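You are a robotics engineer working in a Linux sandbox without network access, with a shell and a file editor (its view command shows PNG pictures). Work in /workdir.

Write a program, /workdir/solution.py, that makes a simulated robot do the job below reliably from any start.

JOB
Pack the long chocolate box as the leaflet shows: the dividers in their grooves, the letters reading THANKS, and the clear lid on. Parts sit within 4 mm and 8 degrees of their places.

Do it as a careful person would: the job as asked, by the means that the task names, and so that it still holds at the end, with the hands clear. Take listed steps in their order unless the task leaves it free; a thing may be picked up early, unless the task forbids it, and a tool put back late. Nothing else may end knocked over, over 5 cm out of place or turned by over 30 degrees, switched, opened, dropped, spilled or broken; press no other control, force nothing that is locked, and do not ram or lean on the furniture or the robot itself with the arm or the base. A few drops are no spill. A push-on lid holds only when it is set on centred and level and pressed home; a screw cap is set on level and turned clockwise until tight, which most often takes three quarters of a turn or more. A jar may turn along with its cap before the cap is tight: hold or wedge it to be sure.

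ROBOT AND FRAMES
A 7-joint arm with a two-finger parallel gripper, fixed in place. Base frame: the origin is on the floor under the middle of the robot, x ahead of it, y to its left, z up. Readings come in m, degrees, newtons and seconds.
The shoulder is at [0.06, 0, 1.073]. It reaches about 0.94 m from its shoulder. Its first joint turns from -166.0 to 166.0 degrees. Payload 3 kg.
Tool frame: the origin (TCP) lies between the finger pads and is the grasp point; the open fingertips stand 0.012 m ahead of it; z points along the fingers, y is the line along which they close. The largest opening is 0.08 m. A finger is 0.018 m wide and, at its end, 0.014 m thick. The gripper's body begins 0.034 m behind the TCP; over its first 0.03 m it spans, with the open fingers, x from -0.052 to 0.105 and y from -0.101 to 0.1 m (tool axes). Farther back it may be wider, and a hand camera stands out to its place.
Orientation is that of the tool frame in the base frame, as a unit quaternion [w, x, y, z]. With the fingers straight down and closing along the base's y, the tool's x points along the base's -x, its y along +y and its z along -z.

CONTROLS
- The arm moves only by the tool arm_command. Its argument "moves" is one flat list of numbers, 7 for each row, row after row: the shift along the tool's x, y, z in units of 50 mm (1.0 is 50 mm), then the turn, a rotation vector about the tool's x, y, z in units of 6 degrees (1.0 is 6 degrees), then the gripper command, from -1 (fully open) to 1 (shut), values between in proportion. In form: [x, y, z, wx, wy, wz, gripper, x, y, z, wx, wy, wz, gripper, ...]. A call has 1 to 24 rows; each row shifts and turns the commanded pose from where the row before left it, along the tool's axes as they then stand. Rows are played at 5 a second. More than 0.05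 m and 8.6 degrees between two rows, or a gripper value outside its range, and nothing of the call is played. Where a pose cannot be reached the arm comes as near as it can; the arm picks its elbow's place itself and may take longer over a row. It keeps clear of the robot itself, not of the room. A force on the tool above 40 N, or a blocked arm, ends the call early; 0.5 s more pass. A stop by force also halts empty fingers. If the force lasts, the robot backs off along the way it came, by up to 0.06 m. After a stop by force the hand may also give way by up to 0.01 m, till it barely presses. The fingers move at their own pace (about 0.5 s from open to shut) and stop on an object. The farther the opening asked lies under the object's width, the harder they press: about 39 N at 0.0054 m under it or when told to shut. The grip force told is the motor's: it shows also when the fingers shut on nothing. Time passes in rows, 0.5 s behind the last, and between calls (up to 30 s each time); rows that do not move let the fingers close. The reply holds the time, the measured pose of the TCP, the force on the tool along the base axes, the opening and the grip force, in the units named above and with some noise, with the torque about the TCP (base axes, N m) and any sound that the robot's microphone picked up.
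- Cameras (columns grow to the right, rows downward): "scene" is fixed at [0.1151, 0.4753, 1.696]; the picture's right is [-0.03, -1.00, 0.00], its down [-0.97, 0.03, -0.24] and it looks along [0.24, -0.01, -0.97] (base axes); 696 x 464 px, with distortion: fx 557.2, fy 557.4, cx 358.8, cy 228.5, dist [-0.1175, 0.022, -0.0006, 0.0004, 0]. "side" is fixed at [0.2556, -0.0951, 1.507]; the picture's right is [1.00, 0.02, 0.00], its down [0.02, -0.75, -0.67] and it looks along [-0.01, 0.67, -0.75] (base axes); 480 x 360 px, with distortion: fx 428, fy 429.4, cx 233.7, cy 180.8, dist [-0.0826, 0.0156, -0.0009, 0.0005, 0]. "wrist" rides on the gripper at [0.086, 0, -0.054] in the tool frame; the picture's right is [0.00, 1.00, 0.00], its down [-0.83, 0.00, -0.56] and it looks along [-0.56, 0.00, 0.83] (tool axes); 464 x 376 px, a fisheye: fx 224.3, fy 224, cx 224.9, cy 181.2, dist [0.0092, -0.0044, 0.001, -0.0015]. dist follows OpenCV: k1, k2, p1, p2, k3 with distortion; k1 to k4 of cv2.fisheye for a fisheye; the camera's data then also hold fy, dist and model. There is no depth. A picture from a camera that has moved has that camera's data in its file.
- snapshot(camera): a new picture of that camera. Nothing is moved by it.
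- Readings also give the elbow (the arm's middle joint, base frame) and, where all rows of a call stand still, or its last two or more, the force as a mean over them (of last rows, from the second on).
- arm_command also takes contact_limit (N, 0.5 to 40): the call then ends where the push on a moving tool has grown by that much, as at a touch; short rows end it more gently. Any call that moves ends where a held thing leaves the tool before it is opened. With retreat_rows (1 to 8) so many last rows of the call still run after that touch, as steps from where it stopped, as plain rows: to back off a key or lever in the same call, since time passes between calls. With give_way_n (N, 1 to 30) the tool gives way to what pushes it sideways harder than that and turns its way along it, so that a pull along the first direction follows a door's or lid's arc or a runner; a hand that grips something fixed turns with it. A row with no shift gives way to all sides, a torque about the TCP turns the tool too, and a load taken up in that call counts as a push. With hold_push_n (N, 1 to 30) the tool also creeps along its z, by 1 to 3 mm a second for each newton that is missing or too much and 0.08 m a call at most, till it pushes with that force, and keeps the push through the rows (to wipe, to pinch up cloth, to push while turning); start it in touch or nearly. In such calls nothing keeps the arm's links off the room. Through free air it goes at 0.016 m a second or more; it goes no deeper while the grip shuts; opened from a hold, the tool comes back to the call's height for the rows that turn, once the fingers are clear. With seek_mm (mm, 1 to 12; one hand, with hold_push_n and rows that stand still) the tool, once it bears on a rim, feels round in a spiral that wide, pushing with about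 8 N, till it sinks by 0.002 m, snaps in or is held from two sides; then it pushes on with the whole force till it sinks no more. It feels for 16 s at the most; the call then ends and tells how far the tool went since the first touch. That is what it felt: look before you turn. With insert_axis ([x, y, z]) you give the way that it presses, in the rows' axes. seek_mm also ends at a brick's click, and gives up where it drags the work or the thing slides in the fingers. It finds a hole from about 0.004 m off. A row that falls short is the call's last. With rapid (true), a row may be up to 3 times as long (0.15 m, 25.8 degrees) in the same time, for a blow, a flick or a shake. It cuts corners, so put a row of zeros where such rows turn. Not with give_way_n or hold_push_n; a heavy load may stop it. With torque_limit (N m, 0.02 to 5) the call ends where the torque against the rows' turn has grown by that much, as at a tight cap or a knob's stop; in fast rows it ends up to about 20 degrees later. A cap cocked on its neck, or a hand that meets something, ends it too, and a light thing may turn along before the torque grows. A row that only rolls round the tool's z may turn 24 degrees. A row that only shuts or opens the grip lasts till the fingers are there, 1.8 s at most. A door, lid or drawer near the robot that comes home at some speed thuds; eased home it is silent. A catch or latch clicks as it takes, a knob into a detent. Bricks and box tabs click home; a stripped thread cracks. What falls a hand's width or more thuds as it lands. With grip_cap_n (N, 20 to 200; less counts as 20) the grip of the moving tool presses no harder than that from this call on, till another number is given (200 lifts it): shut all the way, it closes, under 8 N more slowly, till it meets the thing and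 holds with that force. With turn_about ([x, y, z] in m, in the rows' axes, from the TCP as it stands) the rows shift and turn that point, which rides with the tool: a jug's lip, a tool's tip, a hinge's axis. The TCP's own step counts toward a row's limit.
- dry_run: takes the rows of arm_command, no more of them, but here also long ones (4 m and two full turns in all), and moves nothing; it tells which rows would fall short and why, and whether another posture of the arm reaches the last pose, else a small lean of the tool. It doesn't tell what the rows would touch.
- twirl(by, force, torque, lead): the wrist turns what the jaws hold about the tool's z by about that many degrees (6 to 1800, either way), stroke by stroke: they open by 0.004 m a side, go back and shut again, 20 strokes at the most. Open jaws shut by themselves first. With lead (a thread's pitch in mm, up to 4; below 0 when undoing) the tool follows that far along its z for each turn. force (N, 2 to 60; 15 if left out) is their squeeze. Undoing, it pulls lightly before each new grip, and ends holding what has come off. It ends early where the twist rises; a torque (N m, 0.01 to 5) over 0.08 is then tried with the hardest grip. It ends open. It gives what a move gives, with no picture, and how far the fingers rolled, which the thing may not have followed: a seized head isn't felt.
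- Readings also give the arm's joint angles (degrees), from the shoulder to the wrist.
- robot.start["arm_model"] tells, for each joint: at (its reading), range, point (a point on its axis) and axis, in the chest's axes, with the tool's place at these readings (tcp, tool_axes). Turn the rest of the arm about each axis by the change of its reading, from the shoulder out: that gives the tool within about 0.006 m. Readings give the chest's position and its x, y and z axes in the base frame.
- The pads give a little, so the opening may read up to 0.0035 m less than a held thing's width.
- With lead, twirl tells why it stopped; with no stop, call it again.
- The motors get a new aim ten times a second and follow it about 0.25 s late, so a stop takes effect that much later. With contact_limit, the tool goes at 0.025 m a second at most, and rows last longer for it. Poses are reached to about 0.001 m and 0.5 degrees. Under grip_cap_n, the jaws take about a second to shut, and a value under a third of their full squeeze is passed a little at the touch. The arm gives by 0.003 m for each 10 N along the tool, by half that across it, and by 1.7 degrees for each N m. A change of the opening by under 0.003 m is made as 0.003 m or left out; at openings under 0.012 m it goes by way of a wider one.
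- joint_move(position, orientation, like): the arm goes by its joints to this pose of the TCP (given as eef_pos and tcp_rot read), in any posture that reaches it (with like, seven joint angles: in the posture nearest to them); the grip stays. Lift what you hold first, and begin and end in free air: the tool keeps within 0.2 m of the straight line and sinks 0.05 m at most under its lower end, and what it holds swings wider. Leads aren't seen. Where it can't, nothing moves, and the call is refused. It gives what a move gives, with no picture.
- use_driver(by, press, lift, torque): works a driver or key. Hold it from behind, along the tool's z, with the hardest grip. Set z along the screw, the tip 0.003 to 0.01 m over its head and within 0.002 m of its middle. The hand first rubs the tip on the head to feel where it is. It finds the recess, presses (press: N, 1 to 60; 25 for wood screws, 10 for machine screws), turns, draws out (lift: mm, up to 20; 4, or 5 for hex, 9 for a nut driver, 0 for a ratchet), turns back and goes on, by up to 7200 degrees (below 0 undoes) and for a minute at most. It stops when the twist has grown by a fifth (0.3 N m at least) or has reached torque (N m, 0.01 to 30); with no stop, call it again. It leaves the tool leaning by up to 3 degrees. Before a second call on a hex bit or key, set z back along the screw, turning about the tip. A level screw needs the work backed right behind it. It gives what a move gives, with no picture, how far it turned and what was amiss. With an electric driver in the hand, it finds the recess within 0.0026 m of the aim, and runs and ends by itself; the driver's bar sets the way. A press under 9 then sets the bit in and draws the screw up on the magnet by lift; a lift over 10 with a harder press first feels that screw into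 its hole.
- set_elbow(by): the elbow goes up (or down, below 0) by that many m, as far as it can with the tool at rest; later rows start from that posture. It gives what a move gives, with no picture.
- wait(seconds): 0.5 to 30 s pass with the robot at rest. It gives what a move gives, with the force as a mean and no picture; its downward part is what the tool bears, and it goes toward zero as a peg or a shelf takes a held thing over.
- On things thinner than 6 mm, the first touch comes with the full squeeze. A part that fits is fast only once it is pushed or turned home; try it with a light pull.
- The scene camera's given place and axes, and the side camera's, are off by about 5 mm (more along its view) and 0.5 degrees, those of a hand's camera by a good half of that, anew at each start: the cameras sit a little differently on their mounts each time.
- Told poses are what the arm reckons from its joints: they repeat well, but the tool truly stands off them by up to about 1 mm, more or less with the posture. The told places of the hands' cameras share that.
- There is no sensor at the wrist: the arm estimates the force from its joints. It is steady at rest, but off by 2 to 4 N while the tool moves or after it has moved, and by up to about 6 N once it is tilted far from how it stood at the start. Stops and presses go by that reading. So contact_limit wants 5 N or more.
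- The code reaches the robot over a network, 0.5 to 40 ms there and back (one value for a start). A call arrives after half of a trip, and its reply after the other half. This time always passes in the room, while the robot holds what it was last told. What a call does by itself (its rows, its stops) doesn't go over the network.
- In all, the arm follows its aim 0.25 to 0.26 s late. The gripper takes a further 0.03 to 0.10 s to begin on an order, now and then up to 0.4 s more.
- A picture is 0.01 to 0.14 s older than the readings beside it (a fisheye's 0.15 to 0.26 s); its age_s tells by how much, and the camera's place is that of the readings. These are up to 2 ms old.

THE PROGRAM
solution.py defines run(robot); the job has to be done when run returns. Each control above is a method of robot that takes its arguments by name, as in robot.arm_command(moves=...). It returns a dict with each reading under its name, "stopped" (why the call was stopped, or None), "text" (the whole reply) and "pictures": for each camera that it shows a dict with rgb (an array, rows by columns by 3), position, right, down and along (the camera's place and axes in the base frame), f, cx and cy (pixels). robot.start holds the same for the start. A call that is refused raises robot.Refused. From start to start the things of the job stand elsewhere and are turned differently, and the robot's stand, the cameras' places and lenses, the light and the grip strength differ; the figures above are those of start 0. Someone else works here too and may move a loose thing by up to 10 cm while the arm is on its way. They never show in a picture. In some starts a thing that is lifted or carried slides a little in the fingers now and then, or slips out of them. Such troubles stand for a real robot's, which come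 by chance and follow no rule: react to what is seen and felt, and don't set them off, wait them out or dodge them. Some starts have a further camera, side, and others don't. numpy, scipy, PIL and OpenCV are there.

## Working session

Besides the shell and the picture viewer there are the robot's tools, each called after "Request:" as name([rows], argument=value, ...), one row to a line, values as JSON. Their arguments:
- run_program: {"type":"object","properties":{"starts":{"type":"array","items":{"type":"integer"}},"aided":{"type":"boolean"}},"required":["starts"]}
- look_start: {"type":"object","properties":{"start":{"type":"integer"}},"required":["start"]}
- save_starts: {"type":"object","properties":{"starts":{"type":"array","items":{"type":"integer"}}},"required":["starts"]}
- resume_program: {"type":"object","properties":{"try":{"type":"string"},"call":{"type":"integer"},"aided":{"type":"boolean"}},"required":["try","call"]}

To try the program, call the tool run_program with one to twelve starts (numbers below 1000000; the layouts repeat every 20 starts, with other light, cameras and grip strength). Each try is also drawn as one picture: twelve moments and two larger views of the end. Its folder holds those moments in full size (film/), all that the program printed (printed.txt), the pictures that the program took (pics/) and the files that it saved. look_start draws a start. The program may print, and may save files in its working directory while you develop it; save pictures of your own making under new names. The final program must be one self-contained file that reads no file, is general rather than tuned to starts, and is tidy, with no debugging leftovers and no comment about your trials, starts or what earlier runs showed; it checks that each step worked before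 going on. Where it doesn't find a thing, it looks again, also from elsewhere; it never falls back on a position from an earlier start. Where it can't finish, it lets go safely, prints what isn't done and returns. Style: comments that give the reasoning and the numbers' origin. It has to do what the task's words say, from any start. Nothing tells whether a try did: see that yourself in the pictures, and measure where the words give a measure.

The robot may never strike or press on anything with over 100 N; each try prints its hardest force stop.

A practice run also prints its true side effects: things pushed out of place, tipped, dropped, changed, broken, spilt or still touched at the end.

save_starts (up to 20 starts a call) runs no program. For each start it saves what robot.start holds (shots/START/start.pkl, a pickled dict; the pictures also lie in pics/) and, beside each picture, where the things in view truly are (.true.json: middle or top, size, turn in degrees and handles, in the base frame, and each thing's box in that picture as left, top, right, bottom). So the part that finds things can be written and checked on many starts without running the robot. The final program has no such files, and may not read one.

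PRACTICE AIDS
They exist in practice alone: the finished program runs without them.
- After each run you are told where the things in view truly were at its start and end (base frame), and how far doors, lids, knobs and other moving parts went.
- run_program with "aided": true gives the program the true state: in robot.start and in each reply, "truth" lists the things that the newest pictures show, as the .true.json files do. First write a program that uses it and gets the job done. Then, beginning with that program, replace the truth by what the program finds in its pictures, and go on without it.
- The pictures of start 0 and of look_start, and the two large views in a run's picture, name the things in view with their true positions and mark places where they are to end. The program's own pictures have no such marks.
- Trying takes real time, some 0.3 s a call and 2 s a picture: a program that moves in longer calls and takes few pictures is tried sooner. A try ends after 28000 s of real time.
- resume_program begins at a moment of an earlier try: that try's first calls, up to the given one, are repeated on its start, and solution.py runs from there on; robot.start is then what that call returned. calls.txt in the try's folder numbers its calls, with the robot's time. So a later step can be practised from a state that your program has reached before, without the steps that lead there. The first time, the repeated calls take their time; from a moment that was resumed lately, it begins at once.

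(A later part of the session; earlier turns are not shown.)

```bash
cd /workdir && cat src/a_geometry.py src/b_vision.py
```

```text
"""Pack the chocolate box: five dividers, the letters THANKS, the clear lid.

Everything is measured with the wrist camera. A survey from above finds the parts by colour; close
up, models of their edges are fitted to the pictures. The box is measured again from right above
each place, in the same picture as the held part, so that the arm's own errors cancel.

Lengths are mm and angles degrees. Poses are 4 x 4 matrices in the base frame, with z counted from
the table top. The parts' sizes were measured on close pictures of them.
"""
import copy
from contextlib import suppress
from functools import lru_cache, partial
from itertools import islice, product

import cv2
import numpy as np
from scipy import ndimage
from scipy.optimize import least_squares
from scipy.spatial.transform import Rotation

# ---------------------------------------------------------------------------------------- poses

TABLE_HEIGHT = 720.0    # nominal; every close fit measures the height of its part again
SHOULDER = np.array([60.0, 0.0, 1073.0 - TABLE_HEIGHT])


def pose(position=(0, 0, 0), axes=np.eye(3)):
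    matrix = np.eye(4)
    matrix[:3, :3], matrix[:3, 3] = axes, position
    return matrix


def shift(x=0.0, y=0.0, z=0.0):
    return pose((x, y, z))


def turn(x=0.0, y=0.0, z=0.0):
    """The turn by a rotation vector."""
    return pose(axes=cv2.Rodrigues(np.radians([x, y, z]))[0])


def step(six):
    """The pose of a shift and a rotation vector, given as six numbers."""
    return shift(*six[:3]) @ turn(*six[3:])


def six_of(matrix):
    return np.r_[matrix[:3, 3], Rotation.from_matrix(matrix[:3, :3]).as_rotvec(degrees=True)]


def inv(matrix):
    return pose(-matrix[:3, 3] @ matrix[:3, :3], matrix[:3, :3].T)


def apply(matrix, points):
    return np.asarray(points, float) @ matrix[:3, :3].T + matrix[:3, 3]


def flat(x, y, heading, z=0.0):
    """The pose of something that stands level."""
    return shift(x, y, z) @ turn(z=heading)


def heading_of(matrix):
    return np.degrees(np.arctan2(matrix[1, 0], matrix[0, 0]))


def tilt_of(matrix):
    return np.degrees(np.arccos(np.clip(matrix[2, 2], -1, 1)))


def levelled(matrix):
    return flat(matrix[0, 3], matrix[1, 3], heading_of(matrix), matrix[2, 3])


def raised(matrix, height):
    return shift(z=height) @ matrix


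def wrap(angle):
    return (angle + 180) % 360 - 180


def distance(a, b):
    return np.linalg.norm(a[:3, 3] - b[:3, 3])


def azimuth(point):
    """The direction of a point as seen from the shoulder."""
    return np.degrees(np.arctan2(point[1] - SHOULDER[1], point[0] - SHOULDER[0]))


DOWN = turn(x=180)      # turns a level frame into that of a tool that points down, same x


class Block:
    """A cuboid, given by two corners in a frame: an obstacle, or something that hides the view."""

    def __init__(self, low, high, frame=np.eye(4)):
        low, high = np.minimum(low, high), np.maximum(low, high)
        self.frame = frame @ shift(*(low + high) / 2)
        self.half = (high - low) / 2

    def moved(self, matrix):
        return Block(-self.half, self.half, matrix @ self.frame)

    def grown(self, margin):
        return Block(-self.half - margin, self.half + margin, self.frame)

    def gap(self, points):
        """The distance of each point from the block, below 0 inside."""
        out = np.abs(apply(inv(self.frame), points)) - self.half
        return np.linalg.norm(np.maximum(out, 0), axis=-1) + np.minimum(out.max(-1), 0)

    def hides(self, points, eye):
        """Which points are hidden from the eye; those on the visible surface are not."""
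        local = inv(self.frame)
        start = apply(local, points)
        ray = apply(local, eye) - start
        ray[np.abs(ray) < 1e-9] = 1e-9
        a, b = (0.4 - self.half - start) / ray, (self.half - 0.4 - start) / ray
        enter, leave = np.minimum(a, b).max(-1), np.maximum(a, b).min(-1)
        return (leave > np.maximum(enter, 0)) & (enter < 1)

    def surface(self, spacing):
        """Points all over the block's faces."""
        lines = [np.linspace(-h, h, int(np.ceil(2 * h / spacing)) + 1) for h in self.half]
        points = np.stack(np.meshgrid(*lines), -1).reshape(-1, 3)
        return apply(self.frame, points[(np.abs(points) > self.half - 1e-6).any(1)])


def centred(x, y, bottom, top, frame=np.eye(4)):
    """A block of half sizes x and y around the z axis."""
    return Block((-x, -y, bottom), (x, y, top), frame)


# ------------------------------------------------------------------------------------- pictures

# The wrist camera in the tool frame, as told; the true mount is a few mm off (see calibrate).
MOUNT = pose((85.6, -0.4, -52.9), np.array([[0, 1, 0], [-0.8268, 0, -0.5625], [-0.5625, 0, 0.8268]]).T)

# Colours as (log red/green, log blue/green), once the picture is balanced so that the table top
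# has TABLE_RGB. Shadows and exposure leave such ratios alone.
TABLE_RGB = np.array([95.0, 115.0, 145.0])
HUES = dict(table=(-0.19, 0.23), white=(-0.02, 0.03), gold=(0.18, -0.88), wood=(0.24, -0.35),
            plum=(0.45, 0.3), ribbon=(0.55, 0.75), T=(0.4, 0.21), H=(0.09, -0.68),
            A=(-0.3, -0.36), N=(-0.33, 0.32), K=(0.42, -0.46), S=(0.19, 0.42))
# Mixes of red, green and blue that bring out the edges between the parts' colours.
MIXES = dict(light=(0.33, 0.34, 0.33), blue=(0, 0, 1), green=(0, 1, 0), yellow=(0.4, 0.4, -0.8),
             gold=(0, 0.65, -1), warm=(0.6, 0, -0.6), violet=(0.5, -1, 0.5))


def hand_blocks(opening):
    """The fingers and the hand's body in the tool frame."""
    blocks = [Block((-28, -102, -100), (28, 102, -34))]
    for side in (1, -1):
        pad = opening / 2
        blocks += [Block((-9.5, side * pad, -8), (9.5, side * (pad + 14), 12)),
                   Block((-10.5, side * (pad + 3), -20), (10.5, side * (pad + 21), -8)),
                   Block((-11.5, side * (pad + 8), -34), (11.5, side * (pad + 28), -20))]
    return blocks


class View:
    """A picture of the wrist camera, with the tool's pose at that moment."""

    def __init__(self, picture, opening, mount, gain):
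        axes = np.column_stack([picture[name] for name in ('right', 'down', 'along')])
        told = pose(np.multiply(picture['position'], 1000) - (0, 0, TABLE_HEIGHT),
                    Rotation.from_matrix(axes).as_matrix())
        self.tool = told @ inv(MOUNT)
        self.mount = mount
        self.picture = picture
        self.hand = [block.moved(self.tool) for block in hand_blocks(opening)]
        self.balance(gain)

    def balance(self, gain):
        self.rgb = (self.picture['rgb'] * gain).astype(np.float32)
        logs = np.log(cv2.GaussianBlur(self.rgb, (0, 0), 0.7) + 4)
        self.hue = logs[..., [0, 2]] - logs[..., [1]]
        self.channels = {}

    @property
    def camera(self):
        return self.tool @ self.mount

    def project(self, points, camera=None):
        """Pixels of points, by the fisheye model."""
        local = apply(inv(self.camera if camera is None else camera), points)
        off_axis = np.hypot(local[..., 0], local[..., 1]) + 1e-9
        angle = np.arctan2(off_axis, local[..., 2])
        lens = self.picture
        scale = angle * np.polyval([*lens['dist'][::-1], 1], angle ** 2) / off_axis
        return local[..., :2] * scale[..., None] * (lens['f'], lens['fy']) + (lens['cx'], lens['cy'])

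    def sees(self, points, blocks=()):
        """Which points are in the picture, and hidden neither by the hand nor by the blocks."""
        pixels = self.project(points)
        size = np.array(self.rgb.shape[1::-1])
        seen = ((pixels > 4) & (pixels < size - 5)).all(-1)
        seen &= np.linalg.norm(pixels - size / 2, axis=-1) < 225      # the lens's round field
        for block in [*self.hand, *blocks]:
            seen[seen] = ~block.hides(points[seen], self.camera[:3, 3])
        return seen

    def channel(self, name):
        """A grey picture: a mix of the colours, or for a letter how far (in percent) the hue has
        gone from that of the table or board towards the letter's."""
        if name not in self.channels:
            if name in MIXES:
                image = self.rgb @ np.float32(MIXES[name])
            else:
                ways = [np.subtract(HUES[name], HUES[ground]) for ground in ('table', 'white')]
                offset = self.hue - HUES[name]
                image = 100 + 100 * np.min([offset @ way / (way @ way) for way in ways], 0)
                aside = np.min([np.abs(offset @ (way[1], -way[0])) / np.linalg.norm(way) for way in ways], 0)
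                image = np.clip(image, -20, 110) * (1 - ramp(aside, 0.14, 0.3))
            self.channels[name] = image.astype(np.float32)
        return self.channels[name]


def ramp(values, low, high):
    return np.clip((values - low) / (high - low), 0, 1)


def sample(image, pixels):
    """The image's values at a two-dimensional array of pixels."""
    return cv2.remap(image, pixels.astype(np.float32), None, cv2.INTER_LINEAR,
                     borderMode=cv2.BORDER_REPLICATE)


# --------------------------------------------------------------------------------- edge fitting

class Model:
    """A part's visible edges as sample points, and the blocks that it is made of."""

    def __init__(self, edges, blocks=()):
        """An edge is (from, to, samples, the direction in which the channel grows, channel). One
        that shows only as part of the outline adds the normals of its two faces."""
        rows = [(np.add(a, np.subtract(b, a) * (i + 0.5) / count), np.subtract(b, a), rising, name,
                 faces or np.zeros((2, 3)))
                for a, b, count, rising, name, *faces in edges for i in range(count)]
        self.points, self.along, self.rising, self.names, self.faces = map(np.array, zip(*rows))
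        self.along = self.along / np.linalg.norm(self.along, axis=1, keepdims=True)
        self.blocks = list(blocks)

    def at(self, where):
        return [block.moved(where) for block in self.blocks]


def outline(x, y, z, channel, sign, counts):
    """The four edges of a level rectangle; the channel grows outward for sign 1."""
    edges = []
    for s in (1, -1):
        edges += [((2 - x, s * y, z), (x - 2, s * y, z), counts[0], (0, s * sign, 0), channel),
                  ((s * x, 2 - y, z), (s * x, y - 2, z), counts[1], (s * sign, 0, 0), channel)]
    return edges


SIGNS = np.array([(x, y, z) for x in (1, -1) for y in (1, -1) for z in (1, -1)])


def body_edges(half, inset, counts, channel, middle=(0, 0, 0)):
    """The twelve edges of a cuboid, each used where it forms the outline. Seen aslant, a rounded
    edge's outline lies inside the sharp corner: by `inset`."""
    edges, unit = [], np.eye(3)
    for i, j, k in ((0, 1, 2), (1, 2, 0), (2, 0, 1)):
        for s, t in SIGNS[:4, 1:]:
            corner = (s * unit[i] + t * unit[j]) * np.subtract(half, inset) + middle
            length = 0.85 * unit[k] * half
            edges.append((corner - length, corner + length, counts[k], -s * unit[i] - t * unit[j], channel,
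                          s * unit[i], t * unit[j]))
    return edges


PROFILE_STEP = 0.25     # px between the samples across an edge


def edge_profiles(model, view, where, blocks, reach):
    """For the model's visible points: their indices, pixels, image normals, and the slope of the
    picture along each normal, out to `reach` pixels either way."""
    points = apply(where, model.points)
    beside = apply(where, model.points + 0.8 * model.rising)
    blocks = [*blocks, *model.at(where)]
    pixels = view.project(points)
    along = view.project(apply(where, model.points + 0.1 * model.along)) - pixels
    along /= np.linalg.norm(along, axis=1, keepdims=True) + 1e-12
    normals = along[:, ::-1] * (-1, 1)
    rise = ((view.project(beside) - pixels) * normals).sum(1)
    normals *= np.sign(rise)[:, None]
    facing = np.einsum('nfk,nk->nf', model.faces, apply(inv(where), view.camera[:3, 3]) - model.points)
    shows = np.where(model.faces.any((1, 2)), facing.prod(1) < 0, view.sees(beside, blocks))
    index = np.flatnonzero(shows & view.sees(points, blocks) & (np.abs(rise) > 0.1))
    offsets = np.arange(-reach - 1, reach + 1.01, PROFILE_STEP)
    values = np.zeros((len(index), len(offsets)))
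    for name in set(model.names[index]):
        mine = model.names[index] == name
        i = index[mine]
        across = pixels[i, None] + normals[i, None] * offsets[:, None]
        for aside in (-0.7, 0, 0.7):
            values[mine] += sample(view.channel(name), across + aside * along[i, None]) / 3
    slopes = ndimage.gaussian_filter1d(values, 2.4, axis=1, order=1, mode='nearest') / PROFILE_STEP
    return index, pixels[index], normals[index], slopes[:, 4:-4]


def best_draw(slopes, jacobian, sigma, reach):
    """Of many random changes of the pose, the one that lays most points on edges."""
    strength = ndimage.gaussian_filter1d(np.clip(slopes / 12, -0.3, 1), reach / 2.5, axis=1, mode='constant')
    random, best = np.random.default_rng(0), np.zeros(len(sigma))
    for spread in (1, 0.4, 0.15):
        draws = best + random.normal(size=(1000, len(sigma))) * sigma * spread
        draws[0] = best
        columns = np.clip((draws @ jacobian.T + reach) / PROFILE_STEP + 0.5, 0, slopes.shape[1] - 1)
        scores = strength[np.arange(len(slopes)), columns.astype(int)].mean(1)
        best = draws[np.argmax(scores - 0.002 * ((draws / sigma) ** 2).sum(1))]
    return best


def nearest_edges(slopes, reach):
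    """The offset of the strongest near edge in each profile, and whether there is one."""
    offsets = np.arange(slopes.shape[1]) * PROFILE_STEP - reach
    left, middle, right = slopes[:, :-2], slopes[:, 1:-1], slopes[:, 2:]
    peaks = (middle >= left) & (middle > right) & (middle > 3)
    merit = np.where(peaks, middle * np.exp(-(offsets[1:-1] / reach) ** 2), 0)
    at = np.arange(len(slopes)), merit.argmax(1)
    vertex = (left[at] - right[at]) / np.minimum(2 * (left[at] - 2 * middle[at] + right[at]), -1e-9)
    return offsets[1:-1][at[1]] + PROFILE_STEP * np.clip(vertex, -1, 1), peaks.any(1)


def fit(model, views, guess, sigma, blocks=(), reach=8):
    """Move a model from its guessed pose until its edges lie on those of the pictures.

    sigma tells how far off the guess may be, along and about the model's axes. Returns the pose
    and the share of the visible edges that were found where the model has them.
    """
    sigma, x, share = np.add(sigma, 1e-3), np.zeros(6), 0.0
    for stage, reach in enumerate((reach, 3, 2, 1.5, 1.5)):
        slopes, jacobian, by_hue = [], [], []
        for view in views:
            index, pixels, normals, profile = edge_profiles(model, view, guess @ step(x), blocks, reach)
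            nudged = [view.project(apply(guess @ step(x + nudge), model.points[index])) for nudge in 0.01 * np.eye(6)]
            slopes.append(profile)
            jacobian.append(((nudged - pixels) * normals).sum(2).T / 0.01)
            by_hue += [name not in MIXES for name in model.names[index]]
        slopes, jacobian = np.vstack(slopes), np.vstack(jacobian)
        if len(slopes) < 6:
            return guess, 0.0
        if stage == 0:
            x = best_draw(slopes, jacobian, sigma, reach)
            continue
        # Blur makes the brighter side's hue spread, by some 0.7 px: one more unknown, lest the
        # size of an outline be mistaken for its distance.
        jacobian, spread, start = np.column_stack([jacobian, by_hue]), np.r_[sigma, 0.7], np.r_[x, 0]
        offsets, found = nearest_edges(slopes, reach)
        change = np.zeros(7)
        for _ in range(6):      # least squares with Cauchy weights; an edge is good to 0.5 px
            misses = offsets - jacobian @ change
            weights = found / (1 + (3 * misses / reach) ** 2) / 0.5 ** 2
            change = np.linalg.solve(jacobian.T * weights @ jacobian + np.diag(spread ** -2),
                                     jacobian.T @ (weights * offsets) - start / spread ** 2)
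        x = x + change[:6]
        share = np.mean(found & (np.abs(misses) < 0.9))
    return guess @ step(x), share


def fit_mount(model, views, sightings, guess):
    """The camera's mount and a level model's pose that best explain where each view alone has it."""
    points = [model.points[view.sees(apply(seen, model.points))][::5] for view, seen in zip(views, sightings)]
    pixels = [view.project(apply(seen, own)) for view, seen, own in zip(views, sightings, points)]
    # The mount is told to some 3 mm and 0.3 degrees, and the table's height is known.
    sigma = np.array([3, 3, 3, 0.3, 0.3, 0.3, 10, 10, 0.5, 0.05, 0.05, 2])

    def misses(x):
        mount, where = MOUNT @ step(x[:6]), guess @ step(x[6:])
        # The arm's own errors shift all points of a view alike, so each counts for little.
        return np.concatenate([(view.project(apply(where, own), view.tool @ mount) - seen).ravel() / 3
                               for view, own, seen in zip(views, points, pixels)] + [x / sigma])
    x = least_squares(misses, np.zeros(12), loss='soft_l1').x
    return MOUNT @ step(x[:6]), guess @ step(x[6:])
```

```bash
cd /workdir && cat src/c_parts.py src/d_survey.py
```

```text
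# ---------------------------------------------------------------------------------------- parts

WORD = 'THANKS'
PITCH = 35.5            # from groove to groove
FLOOR, RIM = 4.0, 18.0  # the box's floor and the top of its walls, over the table
BOARD = 8.0             # the thickness of the setting board
CARD = np.array([19.0, 1.0, 13.0])          # half sizes
LETTER = np.array([15.0, 15.0, 12.0])
LID = np.array([111.0, 25.0, 16.0])
PLATE = np.array([30.0, 90.0, 5.0])         # of the dividers' rack


def box_model():
    """A gold base, plum walls, and cream liners with the grooves between them. x is the long way."""
    edges = (outline(108, 22, RIM, 'green', 1, (20, 8)) + outline(108, 22, FLOOR, 'yellow', 1, (20, 8))
             + body_edges((115.5, 29.5, 2), 0.2, (24, 10, 0), 'yellow', (0, 0, 2)))
    blocks = [centred(115.5, 29.5, 0, FLOOR)]
    for s in (1, -1):
        blocks += [Block((-108, s * 16.5, FLOOR), (108, s * 22, RIM)),
                   Block((s * 105.5, -22, FLOOR), (s * 108, 22, RIM))]
        edges.append(((s * 105.5, -14, FLOOR), (s * 105.5, 14, FLOOR), 6, (-s, 0, 0), 'yellow'))
        for cell in range(6):
            a, b = (cell - 3) * PITCH + 2, (cell - 2) * PITCH - 2
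            edges += [((a + 2, s * 19.5, RIM), (b - 2, s * 19.5, RIM), 4, (0, -s, 0), 'light'),
                      ((a + 2, s * 16.5, RIM), (b - 2, s * 16.5, RIM), 4, (0, s, 0), 'blue')]
            if cell > 0:
                edges += [((x, s * 17.2, RIM), (x, s * 18.8, RIM), 2, (way, 0, 0), 'blue')
                          for x, way in ((a, 1), (a - 4, -1))]
    return Model(edges, blocks)


def rack_model():
    """A wooden plate with five slot frames, 36 mm apart along y."""
    edges = body_edges(PLATE, 0.3, (14, 24, 0), 'warm', (0, 0, 5))
    return Model(edges, [centred(30, 90, 0, 10)] + [centred(21.2, 2.8, 10, 18, shift(y=36 * i))
                                                    for i in range(-2, 3)])


def lid_edges():
    """Of the clear lid only two gold lines on its top and the ribbon round its middle show."""
    x, y, z = LID
    lines, ribbon = [], []
    for s in (1, -1):
        ribbon.append(((s * 4, 4 - y, z), (s * 4, y - 4, z), 10, (-s, 0, 0), 'violet'))
        for t in (1, -1):
            lines += [((t * 8, s * y, z), (t * (x - 3), s * y, z), 12, (0, -s, 0), 'yellow'),
                      ((t * 8, s * (y - 3), z), (t * (x - 3), s * (y - 3), z), 12, (0, s, 0), 'yellow'),
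                      ((t * (x - 1), s * (y - 1.8), z), (t * (x - 1), s * (y - 1.2), z), 2, (-t, 0, 0), 'yellow')]
    return lines, ribbon


def held_card_model():
    """A held divider is seen edge on. Only its near end shows for sure, down to its rounded corner."""
    x, y, z = CARD
    edges = [((x - 0.5, -0.3, 0.5 - z), (x - 0.5, 0.3, 0.5 - z), 8, (0, 0, 1), 'gold')]
    return Model(edges + [((x, s * y, 2 - z), (x, s * y, 4), 6, (0, -s, 0), 'yellow') for s in (1, -1)])


def seated_card_model():
    """A divider in the box is gold on gold; only its ends, over the walls, stand out."""
    return Model([edge for s in (1, -1) for edge in body_edges((3, 1, 6), 0, (4, 3, 8), 'gold', (s * 16, 0, 7))
                  if all(normal[2] >= 0 and s * normal[0] >= 0 for normal in edge[-2:])])


LEAN = turn(x=-27)      # the leaflet leans back from its foot, which lies along x


def leaflet_model():
    corner = [apply(LEAN, [(s * 210, 0, 3), (s * 210, 0, 290)]) for s in (1, -1)]
    edges = [((-205, 0, 0), (205, 0, 0), 40, LEAN[:3, 2], 'light'),
             (*corner[0], 25, (-1, 0, 0), 'light'), (*corner[1], 25, (1, 0, 0), 'light')]
    return Model(edges, [Block((-210, 0, 0), (210, 3, 297), LEAN), Block((-210, 60, 0), (210, 195, 100))])


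def s_curve():
    half = [(5.8, 6.6), (2.8, 8.9), (0, 9.3), (-4.2, 8.3), (-6.5, 4.7), (-4.7, 1.5), (0, 0)]
    return [half, [(-x, -y) for x, y in half]]


# The piped letters as strokes, 2.3 mm wide; x is the reader's right, y is up.
STROKES = dict(T=[[(-7, 9), (7, 9)], [(0, 9), (0, -9.5)]],
               H=[[(-7.1, 9), (-7.1, -9)], [(7.1, 9), (7.1, -9)], [(-7.1, 0), (7.1, 0)]],
               A=[[(-7.2, -9.3), (0, 8.7), (7.2, -9.3)], [(-4.5, -3.3), (4.5, -3.3)]],
               N=[[(-7.1, -9), (-7.1, 9), (7.1, -9), (7.1, 9)]],
               K=[[(-6.2, 9), (-6.2, -9)], [(-6, -1), (6.6, 9)], [(-1.8, 1.2), (7.2, -9.3)]],
               S=s_curve())
TWO_WAY = 'HNS'         # these read the same when turned half round


def segments_of(letter):
    return [(np.array(a), np.array(b)) for line in STROKES[letter] for a, b in zip(line, line[1:])]


def stroke_distance(letter, points):
    """How far points of the top face are from the middle of the nearest stroke."""
    gaps = []
    for a, b in segments_of(letter):
        share = np.clip((points - a) @ (b - a) / ((b - a) @ (b - a)), 0, 1)
        gaps.append(np.linalg.norm(points - a - share[..., None] * (b - a), axis=-1))
    return np.min(gaps, 0)


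BOX, RACK, LEAFLET = box_model(), rack_model(), leaflet_model()
LID_LINES, RIBBON = map(Model, lid_edges())
LID_MODEL = Model(sum(lid_edges(), []))
HELD_CARD, SEATED_CARD = held_card_model(), seated_card_model()


def fit_held_card(view, guess, sigma):
    """Like fit. An edge in the background could be taken for the card's corner, so its end is first
    followed down to where it stops being more yellow than what lies to both sides of it."""
    slides = np.outer(np.arange(-16, 16, 0.25), (1, 0, 0) if sigma[0] > sigma[2] else (0, 0, -1))
    lines = [slides + (CARD[0] - 0.5, y, 0.5 - CARD[2]) for y in (0, 2.5, -2.5)]
    middle, left, right = sample(view.channel('yellow'), view.project(apply(guess, lines)))
    ridge = middle - np.maximum(left, right)
    end = np.argmax(np.cumsum(ridge - max(np.percentile(ridge, 75) / 2, 6))[20:-20]) + 20
    card, beyond = slice(end - 20, end - 4), slice(end + 6, end + 20)
    if min(ridge[card].min(), middle[card].min() - middle[beyond].max()) < 8:
        return guess, 0.0
    return fit(HELD_CARD, [view], guess @ shift(*slides[end]), sigma, reach=2)


def fit_lid(view, guess, sigma, blocks=()):
    """Like fit. The gold lines leave the lid's place along them open, so the ribbon has to show too."""
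    where, _ = fit(LID_LINES, [view], guess, sigma, blocks, 20)
    where, ribbon = fit(RIBBON, [view], where, (8, 0, 0, 0, 0, 0), blocks, 40)
    where, share = fit(LID_MODEL, [view], where, np.minimum(sigma, (1, 0.5, 0.5, 0.2, 0.3, 0.3)), blocks, 3)
    return where, min(share, ribbon)

# --------------------------------------------------------------------------------------- survey

def table_gain(view, centre):
    """Gains for red, green and blue that give the table top its usual colour. The table is the
    commonest colour around the middle of the work."""
    grid = np.mgrid[-250:250:5, -250:250:5, 0:1].reshape(3, 100, 100).transpose(1, 2, 0) + (*centre, 0)
    pixels, seen = view.project(grid), view.sees(grid)
    colours, hues = sample(view.rgb, pixels)[seen], sample(view.hue, pixels)[seen]
    bluish = hues[:, 1] - hues[:, 0] > np.percentile(hues[:, 1] - hues[:, 0], 80) - 0.08
    return TABLE_RGB / np.median(colours[bluish], 0)


def likeness(view, name, width):
    """How like the named colour each pixel is, from 0 to 1."""
    return np.exp(-0.5 * ((view.hue - np.float32(HUES[name])) ** 2).sum(-1) / width ** 2)


def whiteness(view):
    return ramp(likeness(view, 'white', 0.12), 0.1, 0.5) * ramp(view.channel('light'), 100, 140)


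def tableness(view):
    return ramp(likeness(view, 'table', 0.08), 0.2, 0.6) * ramp(view.channel('light'), 30, 50)


def gold_lines(view):
    yellow = view.channel('yellow')
    return ramp(cv2.GaussianBlur(yellow, (0, 0), 0.7) - cv2.medianBlur(yellow, 5), 2, 12)


def letter_colour(view, letter, darkest=30):
    """How surely a pixel is the letter's. Its glossy sides take on much of the table's colour."""
    least = 55 if letter == 'N' else 40
    return ramp(view.channel(letter), least - 10, least + 10) * ramp(view.channel('light'), darkest, 1.5 * darkest)


class Chart:
    """The table seen from straight above, put together from several views."""
    CELL, REACH = 2.5, 600

    def __init__(self, views, centre):
        self.views, self.origin = views, np.subtract(centre, self.REACH)
        line = np.arange(0, 2 * self.REACH, self.CELL)
        self.xy = np.stack(np.meshgrid(line, line), -1) + self.origin
        self.blocks, self.lookups = [], {}

    def hide(self, blocks):
        self.blocks, self.lookups = self.blocks + blocks, {}

    def lookup(self, view, height):
        """The pixel and the weight of each cell, worked out on a coarser grid."""
        size = self.xy.shape[:2]
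        coarse = cv2.resize(self.xy, None, fx=0.25, fy=0.25, interpolation=cv2.INTER_AREA)
        points = np.dstack([coarse, np.full(coarse.shape[:2], height)])
        seen = view.sees(points, self.blocks + [block.grown(4) for block in view.hand])
        # Things far out in a picture are small and seen from the side: they count less.
        weight = seen * (300 / np.linalg.norm(points - view.camera[:3, 3], axis=-1)) ** 4
        return cv2.resize(view.project(points), size), cv2.resize(weight, size)

    def layer(self, measure, height):
        """A measure of the pictures at that height, as a mean of the views that see the spot."""
        if height not in self.lookups:
            self.lookups[height] = [self.lookup(view, height) for view in self.views]
        total = sum(sample(measure(view).astype(np.float32), pixels) * weight
                    for view, (pixels, weight) in zip(self.views, self.lookups[height]))
        return (total / (sum(weight for _, weight in self.lookups[height]) + 1e-3)).astype(np.float32)

    def covered(self, where, x, y):
        """The cells under a rectangle of half sizes x and y."""
        return (np.abs((self.xy - where[:2, 3]) @ levelled(where)[:2, :2]) < (x, y)).all(-1)

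    def peaks(self, score, count, apart):
        """The cells and scores of the best places, each some mm from the better ones."""
        score, found = score.copy(), []
        for _ in range(count):
            cell = np.unravel_index(score.argmax(), score.shape)
            found.append((cell, score[cell]))
            score[np.linalg.norm(self.xy - self.xy[cell], axis=-1) < apart] = -np.inf
        return found

    def match(self, probes, span, count=3):
        """The level poses that suit a template best. A probe is (layer, weight, rectangles); the
        layer's mean over the rectangles (x0, x1, y0, y1) goes into the score with that weight."""
        size = len(self.xy)
        best, angles = np.full((size, size), -np.inf), np.zeros((size, size))
        for angle in np.arange(0, span, 3.0):
            matrix = cv2.getRotationMatrix2D((size / 2, size / 2), angle, 1)
            score = np.zeros((size, size), np.float32)
            for layer, weight, rectangles in probes:
                turned = cv2.warpAffine(layer, matrix, (size, size))
                for rectangle in rectangles:
                    x0, x1, y0, y1 = np.round(np.divide(rectangle, self.CELL)).astype(int)
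                    mean = cv2.blur(turned, (x1 - x0 + 1, y1 - y0 + 1), anchor=(0, 0))
                    score += weight / len(rectangles) * np.roll(mean, (-y0, -x0), (0, 1))
            score = cv2.warpAffine(score, matrix, (size, size), flags=cv2.WARP_INVERSE_MAP)
            angles[score > best] = angle
            best = np.maximum(best, score)
        return [flat(*self.xy[cell], angles[cell]) for cell, _ in self.peaks(best, count, 25)]

    def find(self, model, probes, least, span=180, height=0.0):
        """The best match whose edges then fit the pictures too, or None."""
        for guess in self.match(probes, span):
            where, share = fit(model, self.views, guess @ shift(z=height), (5, 5, 2, 0, 0, 2), self.blocks, 6)
            if share > least:
                return where
        return None


def block_probes(layer, x, y):
    """A template: the layer is high on a rectangle, and low along its sides and ends."""
    return [(layer, 1, [(-x, x, -y, y)]),
            (layer, -0.5, [(-x, x, y + 5, y + 12), (-x, x, -y - 12, -y - 5)]),
            (layer, -0.5, [(x + 5, x + 12, -y, y), (-x - 12, -x - 5, -y, y)])]


def find_leaflet(chart):
    white, table = chart.layer(whiteness, 0), chart.layer(tableness, 0)
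    return chart.find(LEAFLET, [(white, 1.5, [(-205, 205, 5, 30)]), (table, 0.5, [(-205, 205, -20, -5)]),
                                (white, -1, [(-205, 205, -20, -5)]),
                                (white, -0.7, [(218, 240, 0, 20), (-240, -218, 0, 20)])], 0.75, 360)


def find_box(chart, taken):
    solid = chart.layer(lambda view: 1 - np.maximum(tableness(view), whiteness(view)), 10)
    gold = chart.layer(lambda view: ramp(-view.hue[..., 1], 0.35, 0.7), 10)
    return chart.find(BOX, block_probes(solid * ~taken, 115, 29) + block_probes(0.5 * gold, 115, 29), 0.42)


def find_rack(chart, taken):
    warm = chart.layer(lambda view: ramp(view.hue[..., 0] - view.hue[..., 1], 0.1, 0.4), 10)
    return chart.find(RACK, block_probes(warm * ~taken, 30, 90), 0.55)


def find_lid(chart, taken):
    lines = chart.layer(gold_lines, 32) * ~taken
    ribbon = chart.layer(lambda view: ramp(view.channel('violet'), 20, 50), 32)
    return chart.find(LID_MODEL, [(lines, 1, [(-108, 108, 22, 25), (-108, 108, -25, -22)]),
                                  (lines, -1, [(-108, 108, -15, 15)]), (ribbon, 0.3, [(-3, 3, -22, 22)])],
                      0.4, height=LID[2])


def bare_table(chart):
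    """The cells where the table top shows: blue patches larger than any tile of the floor."""
    labels, _ = ndimage.label(ndimage.binary_opening(chart.layer(tableness, 0) > 0.6, np.ones((3, 3))))
    return (labels > 0) & (np.bincount(labels.ravel())[labels] * chart.CELL ** 2 > 80 ** 2)


def find_letter(chart, letter, allowed):
    """Likely places of a letter, the best first: letter-sized patches of its colour."""
    colour = chart.layer(lambda view: letter_colour(view, letter), 22)
    inner, outer = cv2.blur(colour, (11, 11)), cv2.blur(colour, (27, 27))
    score = (inner - 1.5 * outer) * allowed
    return [chart.xy[cell] for cell, value in chart.peaks(score, 3, 40) if value > 0.15]
```

```bash
cd /workdir && cat src/e_letters.py src/e_loose.py; sed -n 284,320p src/h_pack.py
```

```text
# ------------------------------------------------------------------------ measuring a letter

ROUNDING = 1.5          # of a letter's edges
PIPING = 12.4           # the height of the strokes over its middle
COMPASS = np.array([(np.cos(a), np.sin(a)) for a in np.radians(np.arange(0, 360, 11.25))])


class Silhouette:
    """A letter's outline in one view: how far it reaches in each direction of the COMPASS, on a
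    plane through its rough place that faces the camera."""

    def __init__(self, view, letter, near, blocks):
        eye = view.camera[:3, 3]
        self.view, self.depth = view, np.linalg.norm(near - eye)
        ahead = (near - eye) / self.depth
        right = np.cross(view.camera[:3, 1], ahead)
        right /= np.linalg.norm(right)
        self.frame = pose(eye, np.column_stack([right, np.cross(ahead, right), ahead]))
        line = np.arange(-50, 50.1, 0.5)
        plane = np.stack(np.meshgrid(line, line), -1)
        points = apply(self.frame, np.dstack([plane, np.full(plane.shape[:2], self.depth)]))
        seen = view.sees(points, blocks)
        mask = (sample(letter_colour(view, letter, 14), view.project(points)) > 0.5) & seen
        mask = ndimage.binary_fill_holes(ndimage.binary_opening(mask, np.ones((3, 3))))
        labels, _ = ndimage.label(ndimage.binary_opening(mask, np.ones((7, 7))))
        sizes = np.bincount(labels.ravel(), np.exp(-(plane ** 2).sum(-1) / 30 ** 2).ravel(), 2)
        patch = labels == sizes[1:].argmax() + 1
        patch = ndimage.binary_dilation(patch, iterations=3, mask=mask)
        self.found = 450 < patch.sum() * 0.25 < 2200        # mm^2; a face has 750 to 900
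        if self.found:
            reaches = plane[patch] @ COMPASS.T
            self.reach = reaches.max(0) + 0.15
            # Where something covers the letter, the patch's border is not the letter's.
            self.sure = ndimage.binary_erosion(seen, iterations=3)[patch][reaches.argmax(0)]
            self.middle = apply(self.frame, (*2 * self.reach @ COMPASS / len(COMPASS), self.depth))

    def at_height(self, z):
        eye = self.frame[:3, 3]
        return eye + (self.middle - eye) * (z - eye[2]) / (self.middle[2] - eye[2])

    def misses(self, where):
        corners = apply(inv(self.frame) @ where, SIGNS * (LETTER - ROUNDING))
        reach = ((corners[:, :2] @ COMPASS.T + ROUNDING) * self.depth / corners[:, 2:]).max(0)
        return (reach - self.reach) * self.sure


def foot_of(where):
    """The height of a letter's lowest point."""
    return apply(where, SIGNS * (LETTER - ROUNDING))[:, 2].min() - ROUNDING


def fit_silhouettes(silhouettes, guess):
    """The pose near a guess whose outlines suit best, after the cost of its misses."""
    def misses(x):
        where = shift(*x[:3]) @ guess @ turn(*x[3:])
        # It can't be sunk into the table, and lies more likely flat than aslant.
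        rest = [2 * min(foot_of(where), 0), *(0.01 * x[3:5])]
        return np.concatenate([s.misses(where) for s in silhouettes] + [rest])
    best = least_squares(misses, np.zeros(6), loss='cauchy', f_scale=0.6, max_nfev=25)
    return best.cost, shift(*best.x[:3]) @ guess @ turn(*best.x[3:])


def facing(where, view):
    """The cosine between a frame's z axis and the way to the camera."""
    towards = view.camera[:3, 3] - apply(where, (0, 0, LETTER[2]))
    return towards @ where[:3, 2] / np.linalg.norm(towards)


def legibility(letter, where, view):
    """How well the top face, at this pose, correlates with the letter's strokes."""
    face = np.stack(np.meshgrid(*[np.arange(-12, 12.1, 0.75)] * 2), -1)
    points = apply(where, np.dstack([face, np.full(face.shape[:2], PIPING)]))
    seen = view.sees(points)
    if facing(where, view) < 0.25 or seen.mean() < 0.6:
        return 0.0
    ink = ramp(-stroke_distance(letter, face), -2.2, -0.6)[seen]
    light = sample(view.channel('light'), view.project(points))[seen]
    # A bare face has next to no contrast; the added 4 grey levels keep its noise from correlating.
    return -np.mean((ink - ink.mean()) * (light - light.mean())) / (ink.std() * np.hypot(light.std(), 4))


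def read_letter(letter, shapes, views):
    """Of the poses that have the outline of one of the shapes, the one that the strokes show, and
    whether they show at all. If not, they are taken to be on the face that was seen least."""
    options = [shape @ turn(x=flip) @ turn(z=spin) for shape in shapes for flip in (0, 180) for spin in (0, 90, 180, 270)]
    scores = [max(legibility(letter, option, view) for view in views) for option in options]
    if max(scores) > 0.45:
        return options[int(np.argmax(scores))], True
    return min(options[:8], key=lambda option: max(facing(option, view) for view in views)), False


def stroke_edges(letter):
    edges = []
    for a, b in segments_of(letter):
        across = np.array([a[1] - b[1], b[0] - a[0]]) / np.linalg.norm(b - a)
        for share in np.linspace(0, 1, int(np.linalg.norm(b - a) / 1.5) + 2)[1:-1]:
            for s in (1, -1):
                point = a + share * (b - a) + s * 1.15 * across
                if stroke_distance(letter, point + s * across) > 1.9:
                    edges.append(((*point - 0.01 * (b - a), PIPING), (*point + 0.01 * (b - a), PIPING), 1,
                                  (*s * across, 0), 'light'))
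    return edges


def letter_model(letter, strokes=True):
    edges = body_edges(LETTER, 0.3 * ROUNDING, (10, 10, 8), letter) + (stroke_edges(letter) if strokes else [])
    return Model(edges, [Block(2 - LETTER, LETTER - 2)])


def squared(where):
    """Tilts of a few degrees are errors of the fit: a part either rests on a face or is propped up."""
    up = np.abs(where[2, :3]).argmax()
    axis = where[:3, up] * np.sign(where[2, up])
    if axis[2] < np.cos(np.radians(6)):
        return where
    return pose(where[:3, 3], turn(*np.degrees(np.cross(axis, (0, 0, 1))))[:3, :3] @ where[:3, :3])


def grounded(where, foot):
    """A part that seems a little over or under the ground, or the setting board, rests on it."""
    return next((raised(where, ground - foot) for ground in (0, BOARD) if abs(foot - ground) < 3), where)


def letter_pose(letter, silhouettes, near, blocks):
    """A letter's pose from its outlines, whether its strokes were seen, and how well it all fits."""
    views = [silhouette.view for silhouette in silhouettes]
    rough = min((fit_silhouettes(silhouettes, flat(*near[:2], spin, near[2])) for spin in (0, 22, 45, 67)),
                key=lambda result: result[0])[1]
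    # It is nearly a cube, so any of its axes may be the short one.
    shapes = sorted((fit_silhouettes(silhouettes, rough @ axis) for axis in (turn(), turn(x=90), turn(y=90))),
                    key=lambda result: result[0])
    where, read = read_letter(letter, [shape for _, shape in shapes], views)
    where, share = fit(letter_model(letter, read), views, where, (2, 2, 2, 8, 8, 3), blocks, 6)
    where = squared(where)
    return grounded(where, foot_of(where)), read, share

# ------------------------------------------------------------------ finding a fallen divider

CARD_CORNERS = CARD * np.array([(1, 0, 1), (-1, 0, 1), (-1, 0, -1), (1, 0, -1)])
# The ranges of a fallen divider's turns about its length and then its normal: it stands, lies,
# leans with a long or a short edge down, or stands on a corner.
STANCES = (((0, 0), (0, 0)), ((90, 0), (90, 0)), ((-90, 0), (90, 0)), ((-90, 90), (90, 90)), ((0, -45), (0, 45)))
CARD_FACE = CARD * np.mgrid[-1:1:9j, 0:1, -1:1:7j].reshape(3, -1).T


def outline_map(view, blur):
    """A divider mirrors what is around it, so it may be lighter or darker than its ground. Hence
    three layers: two for the thinned edges, with their angles doubled so that both sides are alike,
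    and one for whether a pixel's colour could be the gold's at all."""
    logs = np.log(view.rgb + 20)
    down, right = np.gradient(cv2.GaussianBlur(logs, (0, 0), 0.8) - cv2.GaussianBlur(logs, (0, 0), 4), axis=(0, 1))
    edges = np.dstack([(down ** 2 - right ** 2).sum(-1), -2 * (down * right).sum(-1)])
    strength = np.linalg.norm(edges, axis=-1) + 1e-6
    thin = (strength / cv2.dilate(strength, np.ones((5, 5)))) ** 0.5
    edges *= (thin / np.sqrt(strength * (strength + 0.04 ** 2)))[..., None]
    gold = ramp(-view.hue[..., 1] - np.maximum(view.hue[..., 0], 0), 0, 0.25)
    return cv2.GaussianBlur(np.dstack([edges, gold]).astype(np.float32), (0, 0), blur)


def card_scores(cards, views, maps):
    """How well the near faces of dividers at these poses suit the pictures: edges all round, and
    gold within."""
    middles, normals = cards[:, :3, 3], cards[:, :3, 1]
    points = middles[:, None] + CARD_CORNERS @ cards[:, :3, :3].transpose(0, 2, 1)
    along, sides, gold, weights = np.linspace(0.08, 0.92, 6)[:, None], 0, 0, 0.5
    for view, image in zip(views, maps):
        towards = np.sign(((view.camera[:3, 3] - middles) * normals).sum(1, keepdims=True))
        corners = view.project(points + (CARD[1] * towards * normals)[:, None])
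        ways = np.roll(corners, -1, 1) - corners
        rim = (corners[:, :, None] + along * ways[:, :, None]).reshape(len(cards), -1, 2)
        found = sample(image, rim).reshape(-1, 4, len(along), 3).mean(2)
        angles = 2 * np.arctan2(ways[..., 1], ways[..., 0])
        # Seen edge on, its outline would suit any line.
        area = np.abs(np.linalg.det(ways[:, :2]))
        weight = ramp(area / np.linalg.norm(ways, axis=-1).max(1), 4, 12)
        weights += weight
        sides += weight[:, None] * (found[..., 0] * np.cos(angles) + found[..., 1] * np.sin(angles))
        gold += weight * sample(image, 0.6 * rim[:, 1::3] + 0.4 * corners.mean(1, keepdims=True))[..., 2].mean(1)
    return (sides.mean(1) + sides.min(1)) / 2 / weights * np.sqrt(gold / weights)


def poses(positions, rotations):
    matrices = np.tile(np.eye(4), (len(positions), 1, 1))
    matrices[:, :3, 3], matrices[:, :3, :3] = positions, rotations.as_matrix()
    return matrices


class Relief:
    """The height of the known things around a spot, mm by mm."""

    def __init__(self, blocks, near):
        self.origin = near[:2] - 150
        grid = np.mgrid[0:300, 0:300, 0:1].reshape(3, 300, 300).transpose(1, 2, 0) + (*self.origin, 0)
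        self.heights = np.zeros((300, 300))
        for block in blocks:        # a card may touch a wall without being on top of it
            middle = block.frame[2, 3]
            self.heights = np.maximum(self.heights, (block.gap(grid + (0, 0, middle)) < -0.5) * (middle + block.half[2]))

    def clearances(self, cards):
        """How high the points of each divider's face are over what lies under them."""
        points = cards[:, None, :3, 3] + CARD_FACE @ cards[:, :3, :3].transpose(0, 2, 1)
        cells = np.clip(points[..., :2] - self.origin + 0.5, 0, 299).astype(int)
        return points[..., 2] - np.abs(cards[:, 2, 1:2]) * CARD[1] - self.heights[cells[..., 0], cells[..., 1]]


def find_card(views, near, blocks, others):
    """The likeliest pose of a divider within 80 mm of a spot, apart from the others, and its score.
    Many ways to stand, lie or lean on the blocks are tried by chance, and the best are improved."""
    relief, random, count, seeds = Relief(blocks, near), np.random.default_rng(0), 30000, []

    def scores_of(cards):
        scores = card_scores(cards, views, maps)
        for other in others:
            scores[centred(14, 4.5, -9, 9, other).gap(cards[:, :3, 3]) < 0] = 0
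        return scores

    maps = [outline_map(view, 2.5) for view in views]
    for stance in 3 * STANCES:
        angles = random.uniform((0, *stance[0]), (180, *stance[1]), (count, 3))
        cards = poses(np.zeros((count, 3)), Rotation.from_euler('ZXY', angles, degrees=True))
        cards[:, :2, 3] = near[:2] + random.uniform(-80, 80, (count, 2))
        cards[:, 2, 3] = random.choice((0, 0, 0, BOARD), count) - relief.clearances(cards).min(1)
        seeds.append(cards[np.argsort(-scores_of(cards))[:16]])
    cards = np.concatenate(seeds)
    # One that stands or lies stays so. The others are freer to suit chance edges, so they count less.
    aslant = np.repeat([first != last for first, last in 3 * STANCES], 16)
    freedom = np.where(aslant[:, None, None], 1, (1, 1, 0.15, 0, 0, 1))
    for blur, spread, rounds in ((2.5, 1.4, 4), (1.5, 0.7, 5), (0.8, 0.35, 5), (0.8, 0.15, 4)):
        maps = [outline_map(view, blur) for view in views]
        for _ in range(rounds):
            changes = (freedom * np.vstack([np.zeros(6), random.normal(size=(80, 6)) * spread])).reshape(-1, 6)
            starts = cards.repeat(81, 0)
            trials = poses(starts[:, :3, 3] + changes[:, :3],
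                           Rotation.from_rotvec(changes[:, 3:] / 12) * Rotation.from_matrix(starts[:, :3, :3]))
            scores = scores_of(trials).reshape(-1, 81)
            cards = trials[81 * np.arange(len(cards)) + scores.argmax(1)]
    scores = scores.max(1) * ((relief.clearances(cards) < -2.5).mean(1) < 0.1)
    best = np.argmax(scores * (1 - 0.15 * aslant))
    return grounded(cards[best], relief.clearances(cards[best, None]).min()), scores[best]
        for slope, spot, angle in product((0, 20, -20, 40, -40), self.free_spots('divider', card[:2, 3]), (0, 40, -40, 80, -80)):
            stand = flat(*spot, azimuth(spot) + heading + angle, CARD[2])
            drop = stand @ turn(y=slope)
            drop = raised(drop, 2 - apply(drop, SIGNS * CARD)[:, 2].min())
            if self.feasible(drop @ inv(self.grip), 14) and self.feasible(stand @ hold, 14):
                break
        else:
            raise Trouble('there is no room to stand the divider')
        self.lower(drop)
        arm.set_opening(7)
        arm.move(stand @ hold, stride=3, touch=TOUCH)
        self.take('divider', stand, hold)
        arm.move(raised(arm.tool, 20), stride=15)
        self.check_grip(self.look(), x=6, z=0.3)

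    def plan_by_faces(self, card):
        """For a fallen divider that stands or leans steeply: the upright pose that the closing fingers
        bring it to, the hold and their opening; or None."""
        lean = np.degrees(np.arctan2(card[2, 1], np.hypot(*card[:2, 1])))
        corners = apply(card, SIGNS * CARD * (1, 0, 1))
        foot = flat(*corners[corners[:, 2].argmin(), :2], heading_of(card @ turn(z=90)) - 90, corners[:, 2].min())
        upright = foot @ turn(x=-lean) @ inv(foot) @ card
        top = apply(upright, SIGNS * CARD)[:, 2].max()
        opening = 16 + 2 * (top - foot[2, 3]) * abs(card[2, 1])
        for depth, pitch, along, spin in product((13, 9, 6), (0, 15, -15, 30), (0, 10, -10), (0, 180)):
            tool = flat(*upright[:2, 3], heading_of(foot) + spin) @ shift(along) @ from_above(top, depth, pitch)
            if (abs(lean) < 40 and top - depth < corners[:, 2].max() - 4
                    and all(self.feasible(tool, width, 'divider') for width in (opening, 2))):
                return upright, inv(upright) @ tool, opening
        return None

    def edge_holds(self, card):
        """The free holds from edge to edge, with a corner of the fingertips near the card's rim. With
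        each comes a turn of the card's frame that has x between the fingers and z towards that rim."""
        for flip in [flip @ quarter for quarter in (turn(), turn(y=90)) for flip in FLIPS]:
            frame, rim = card @ flip, np.abs(flip[:3, 2]) @ CARD
            hinge, rise = frame[:3, 0], frame[2, 2]
```

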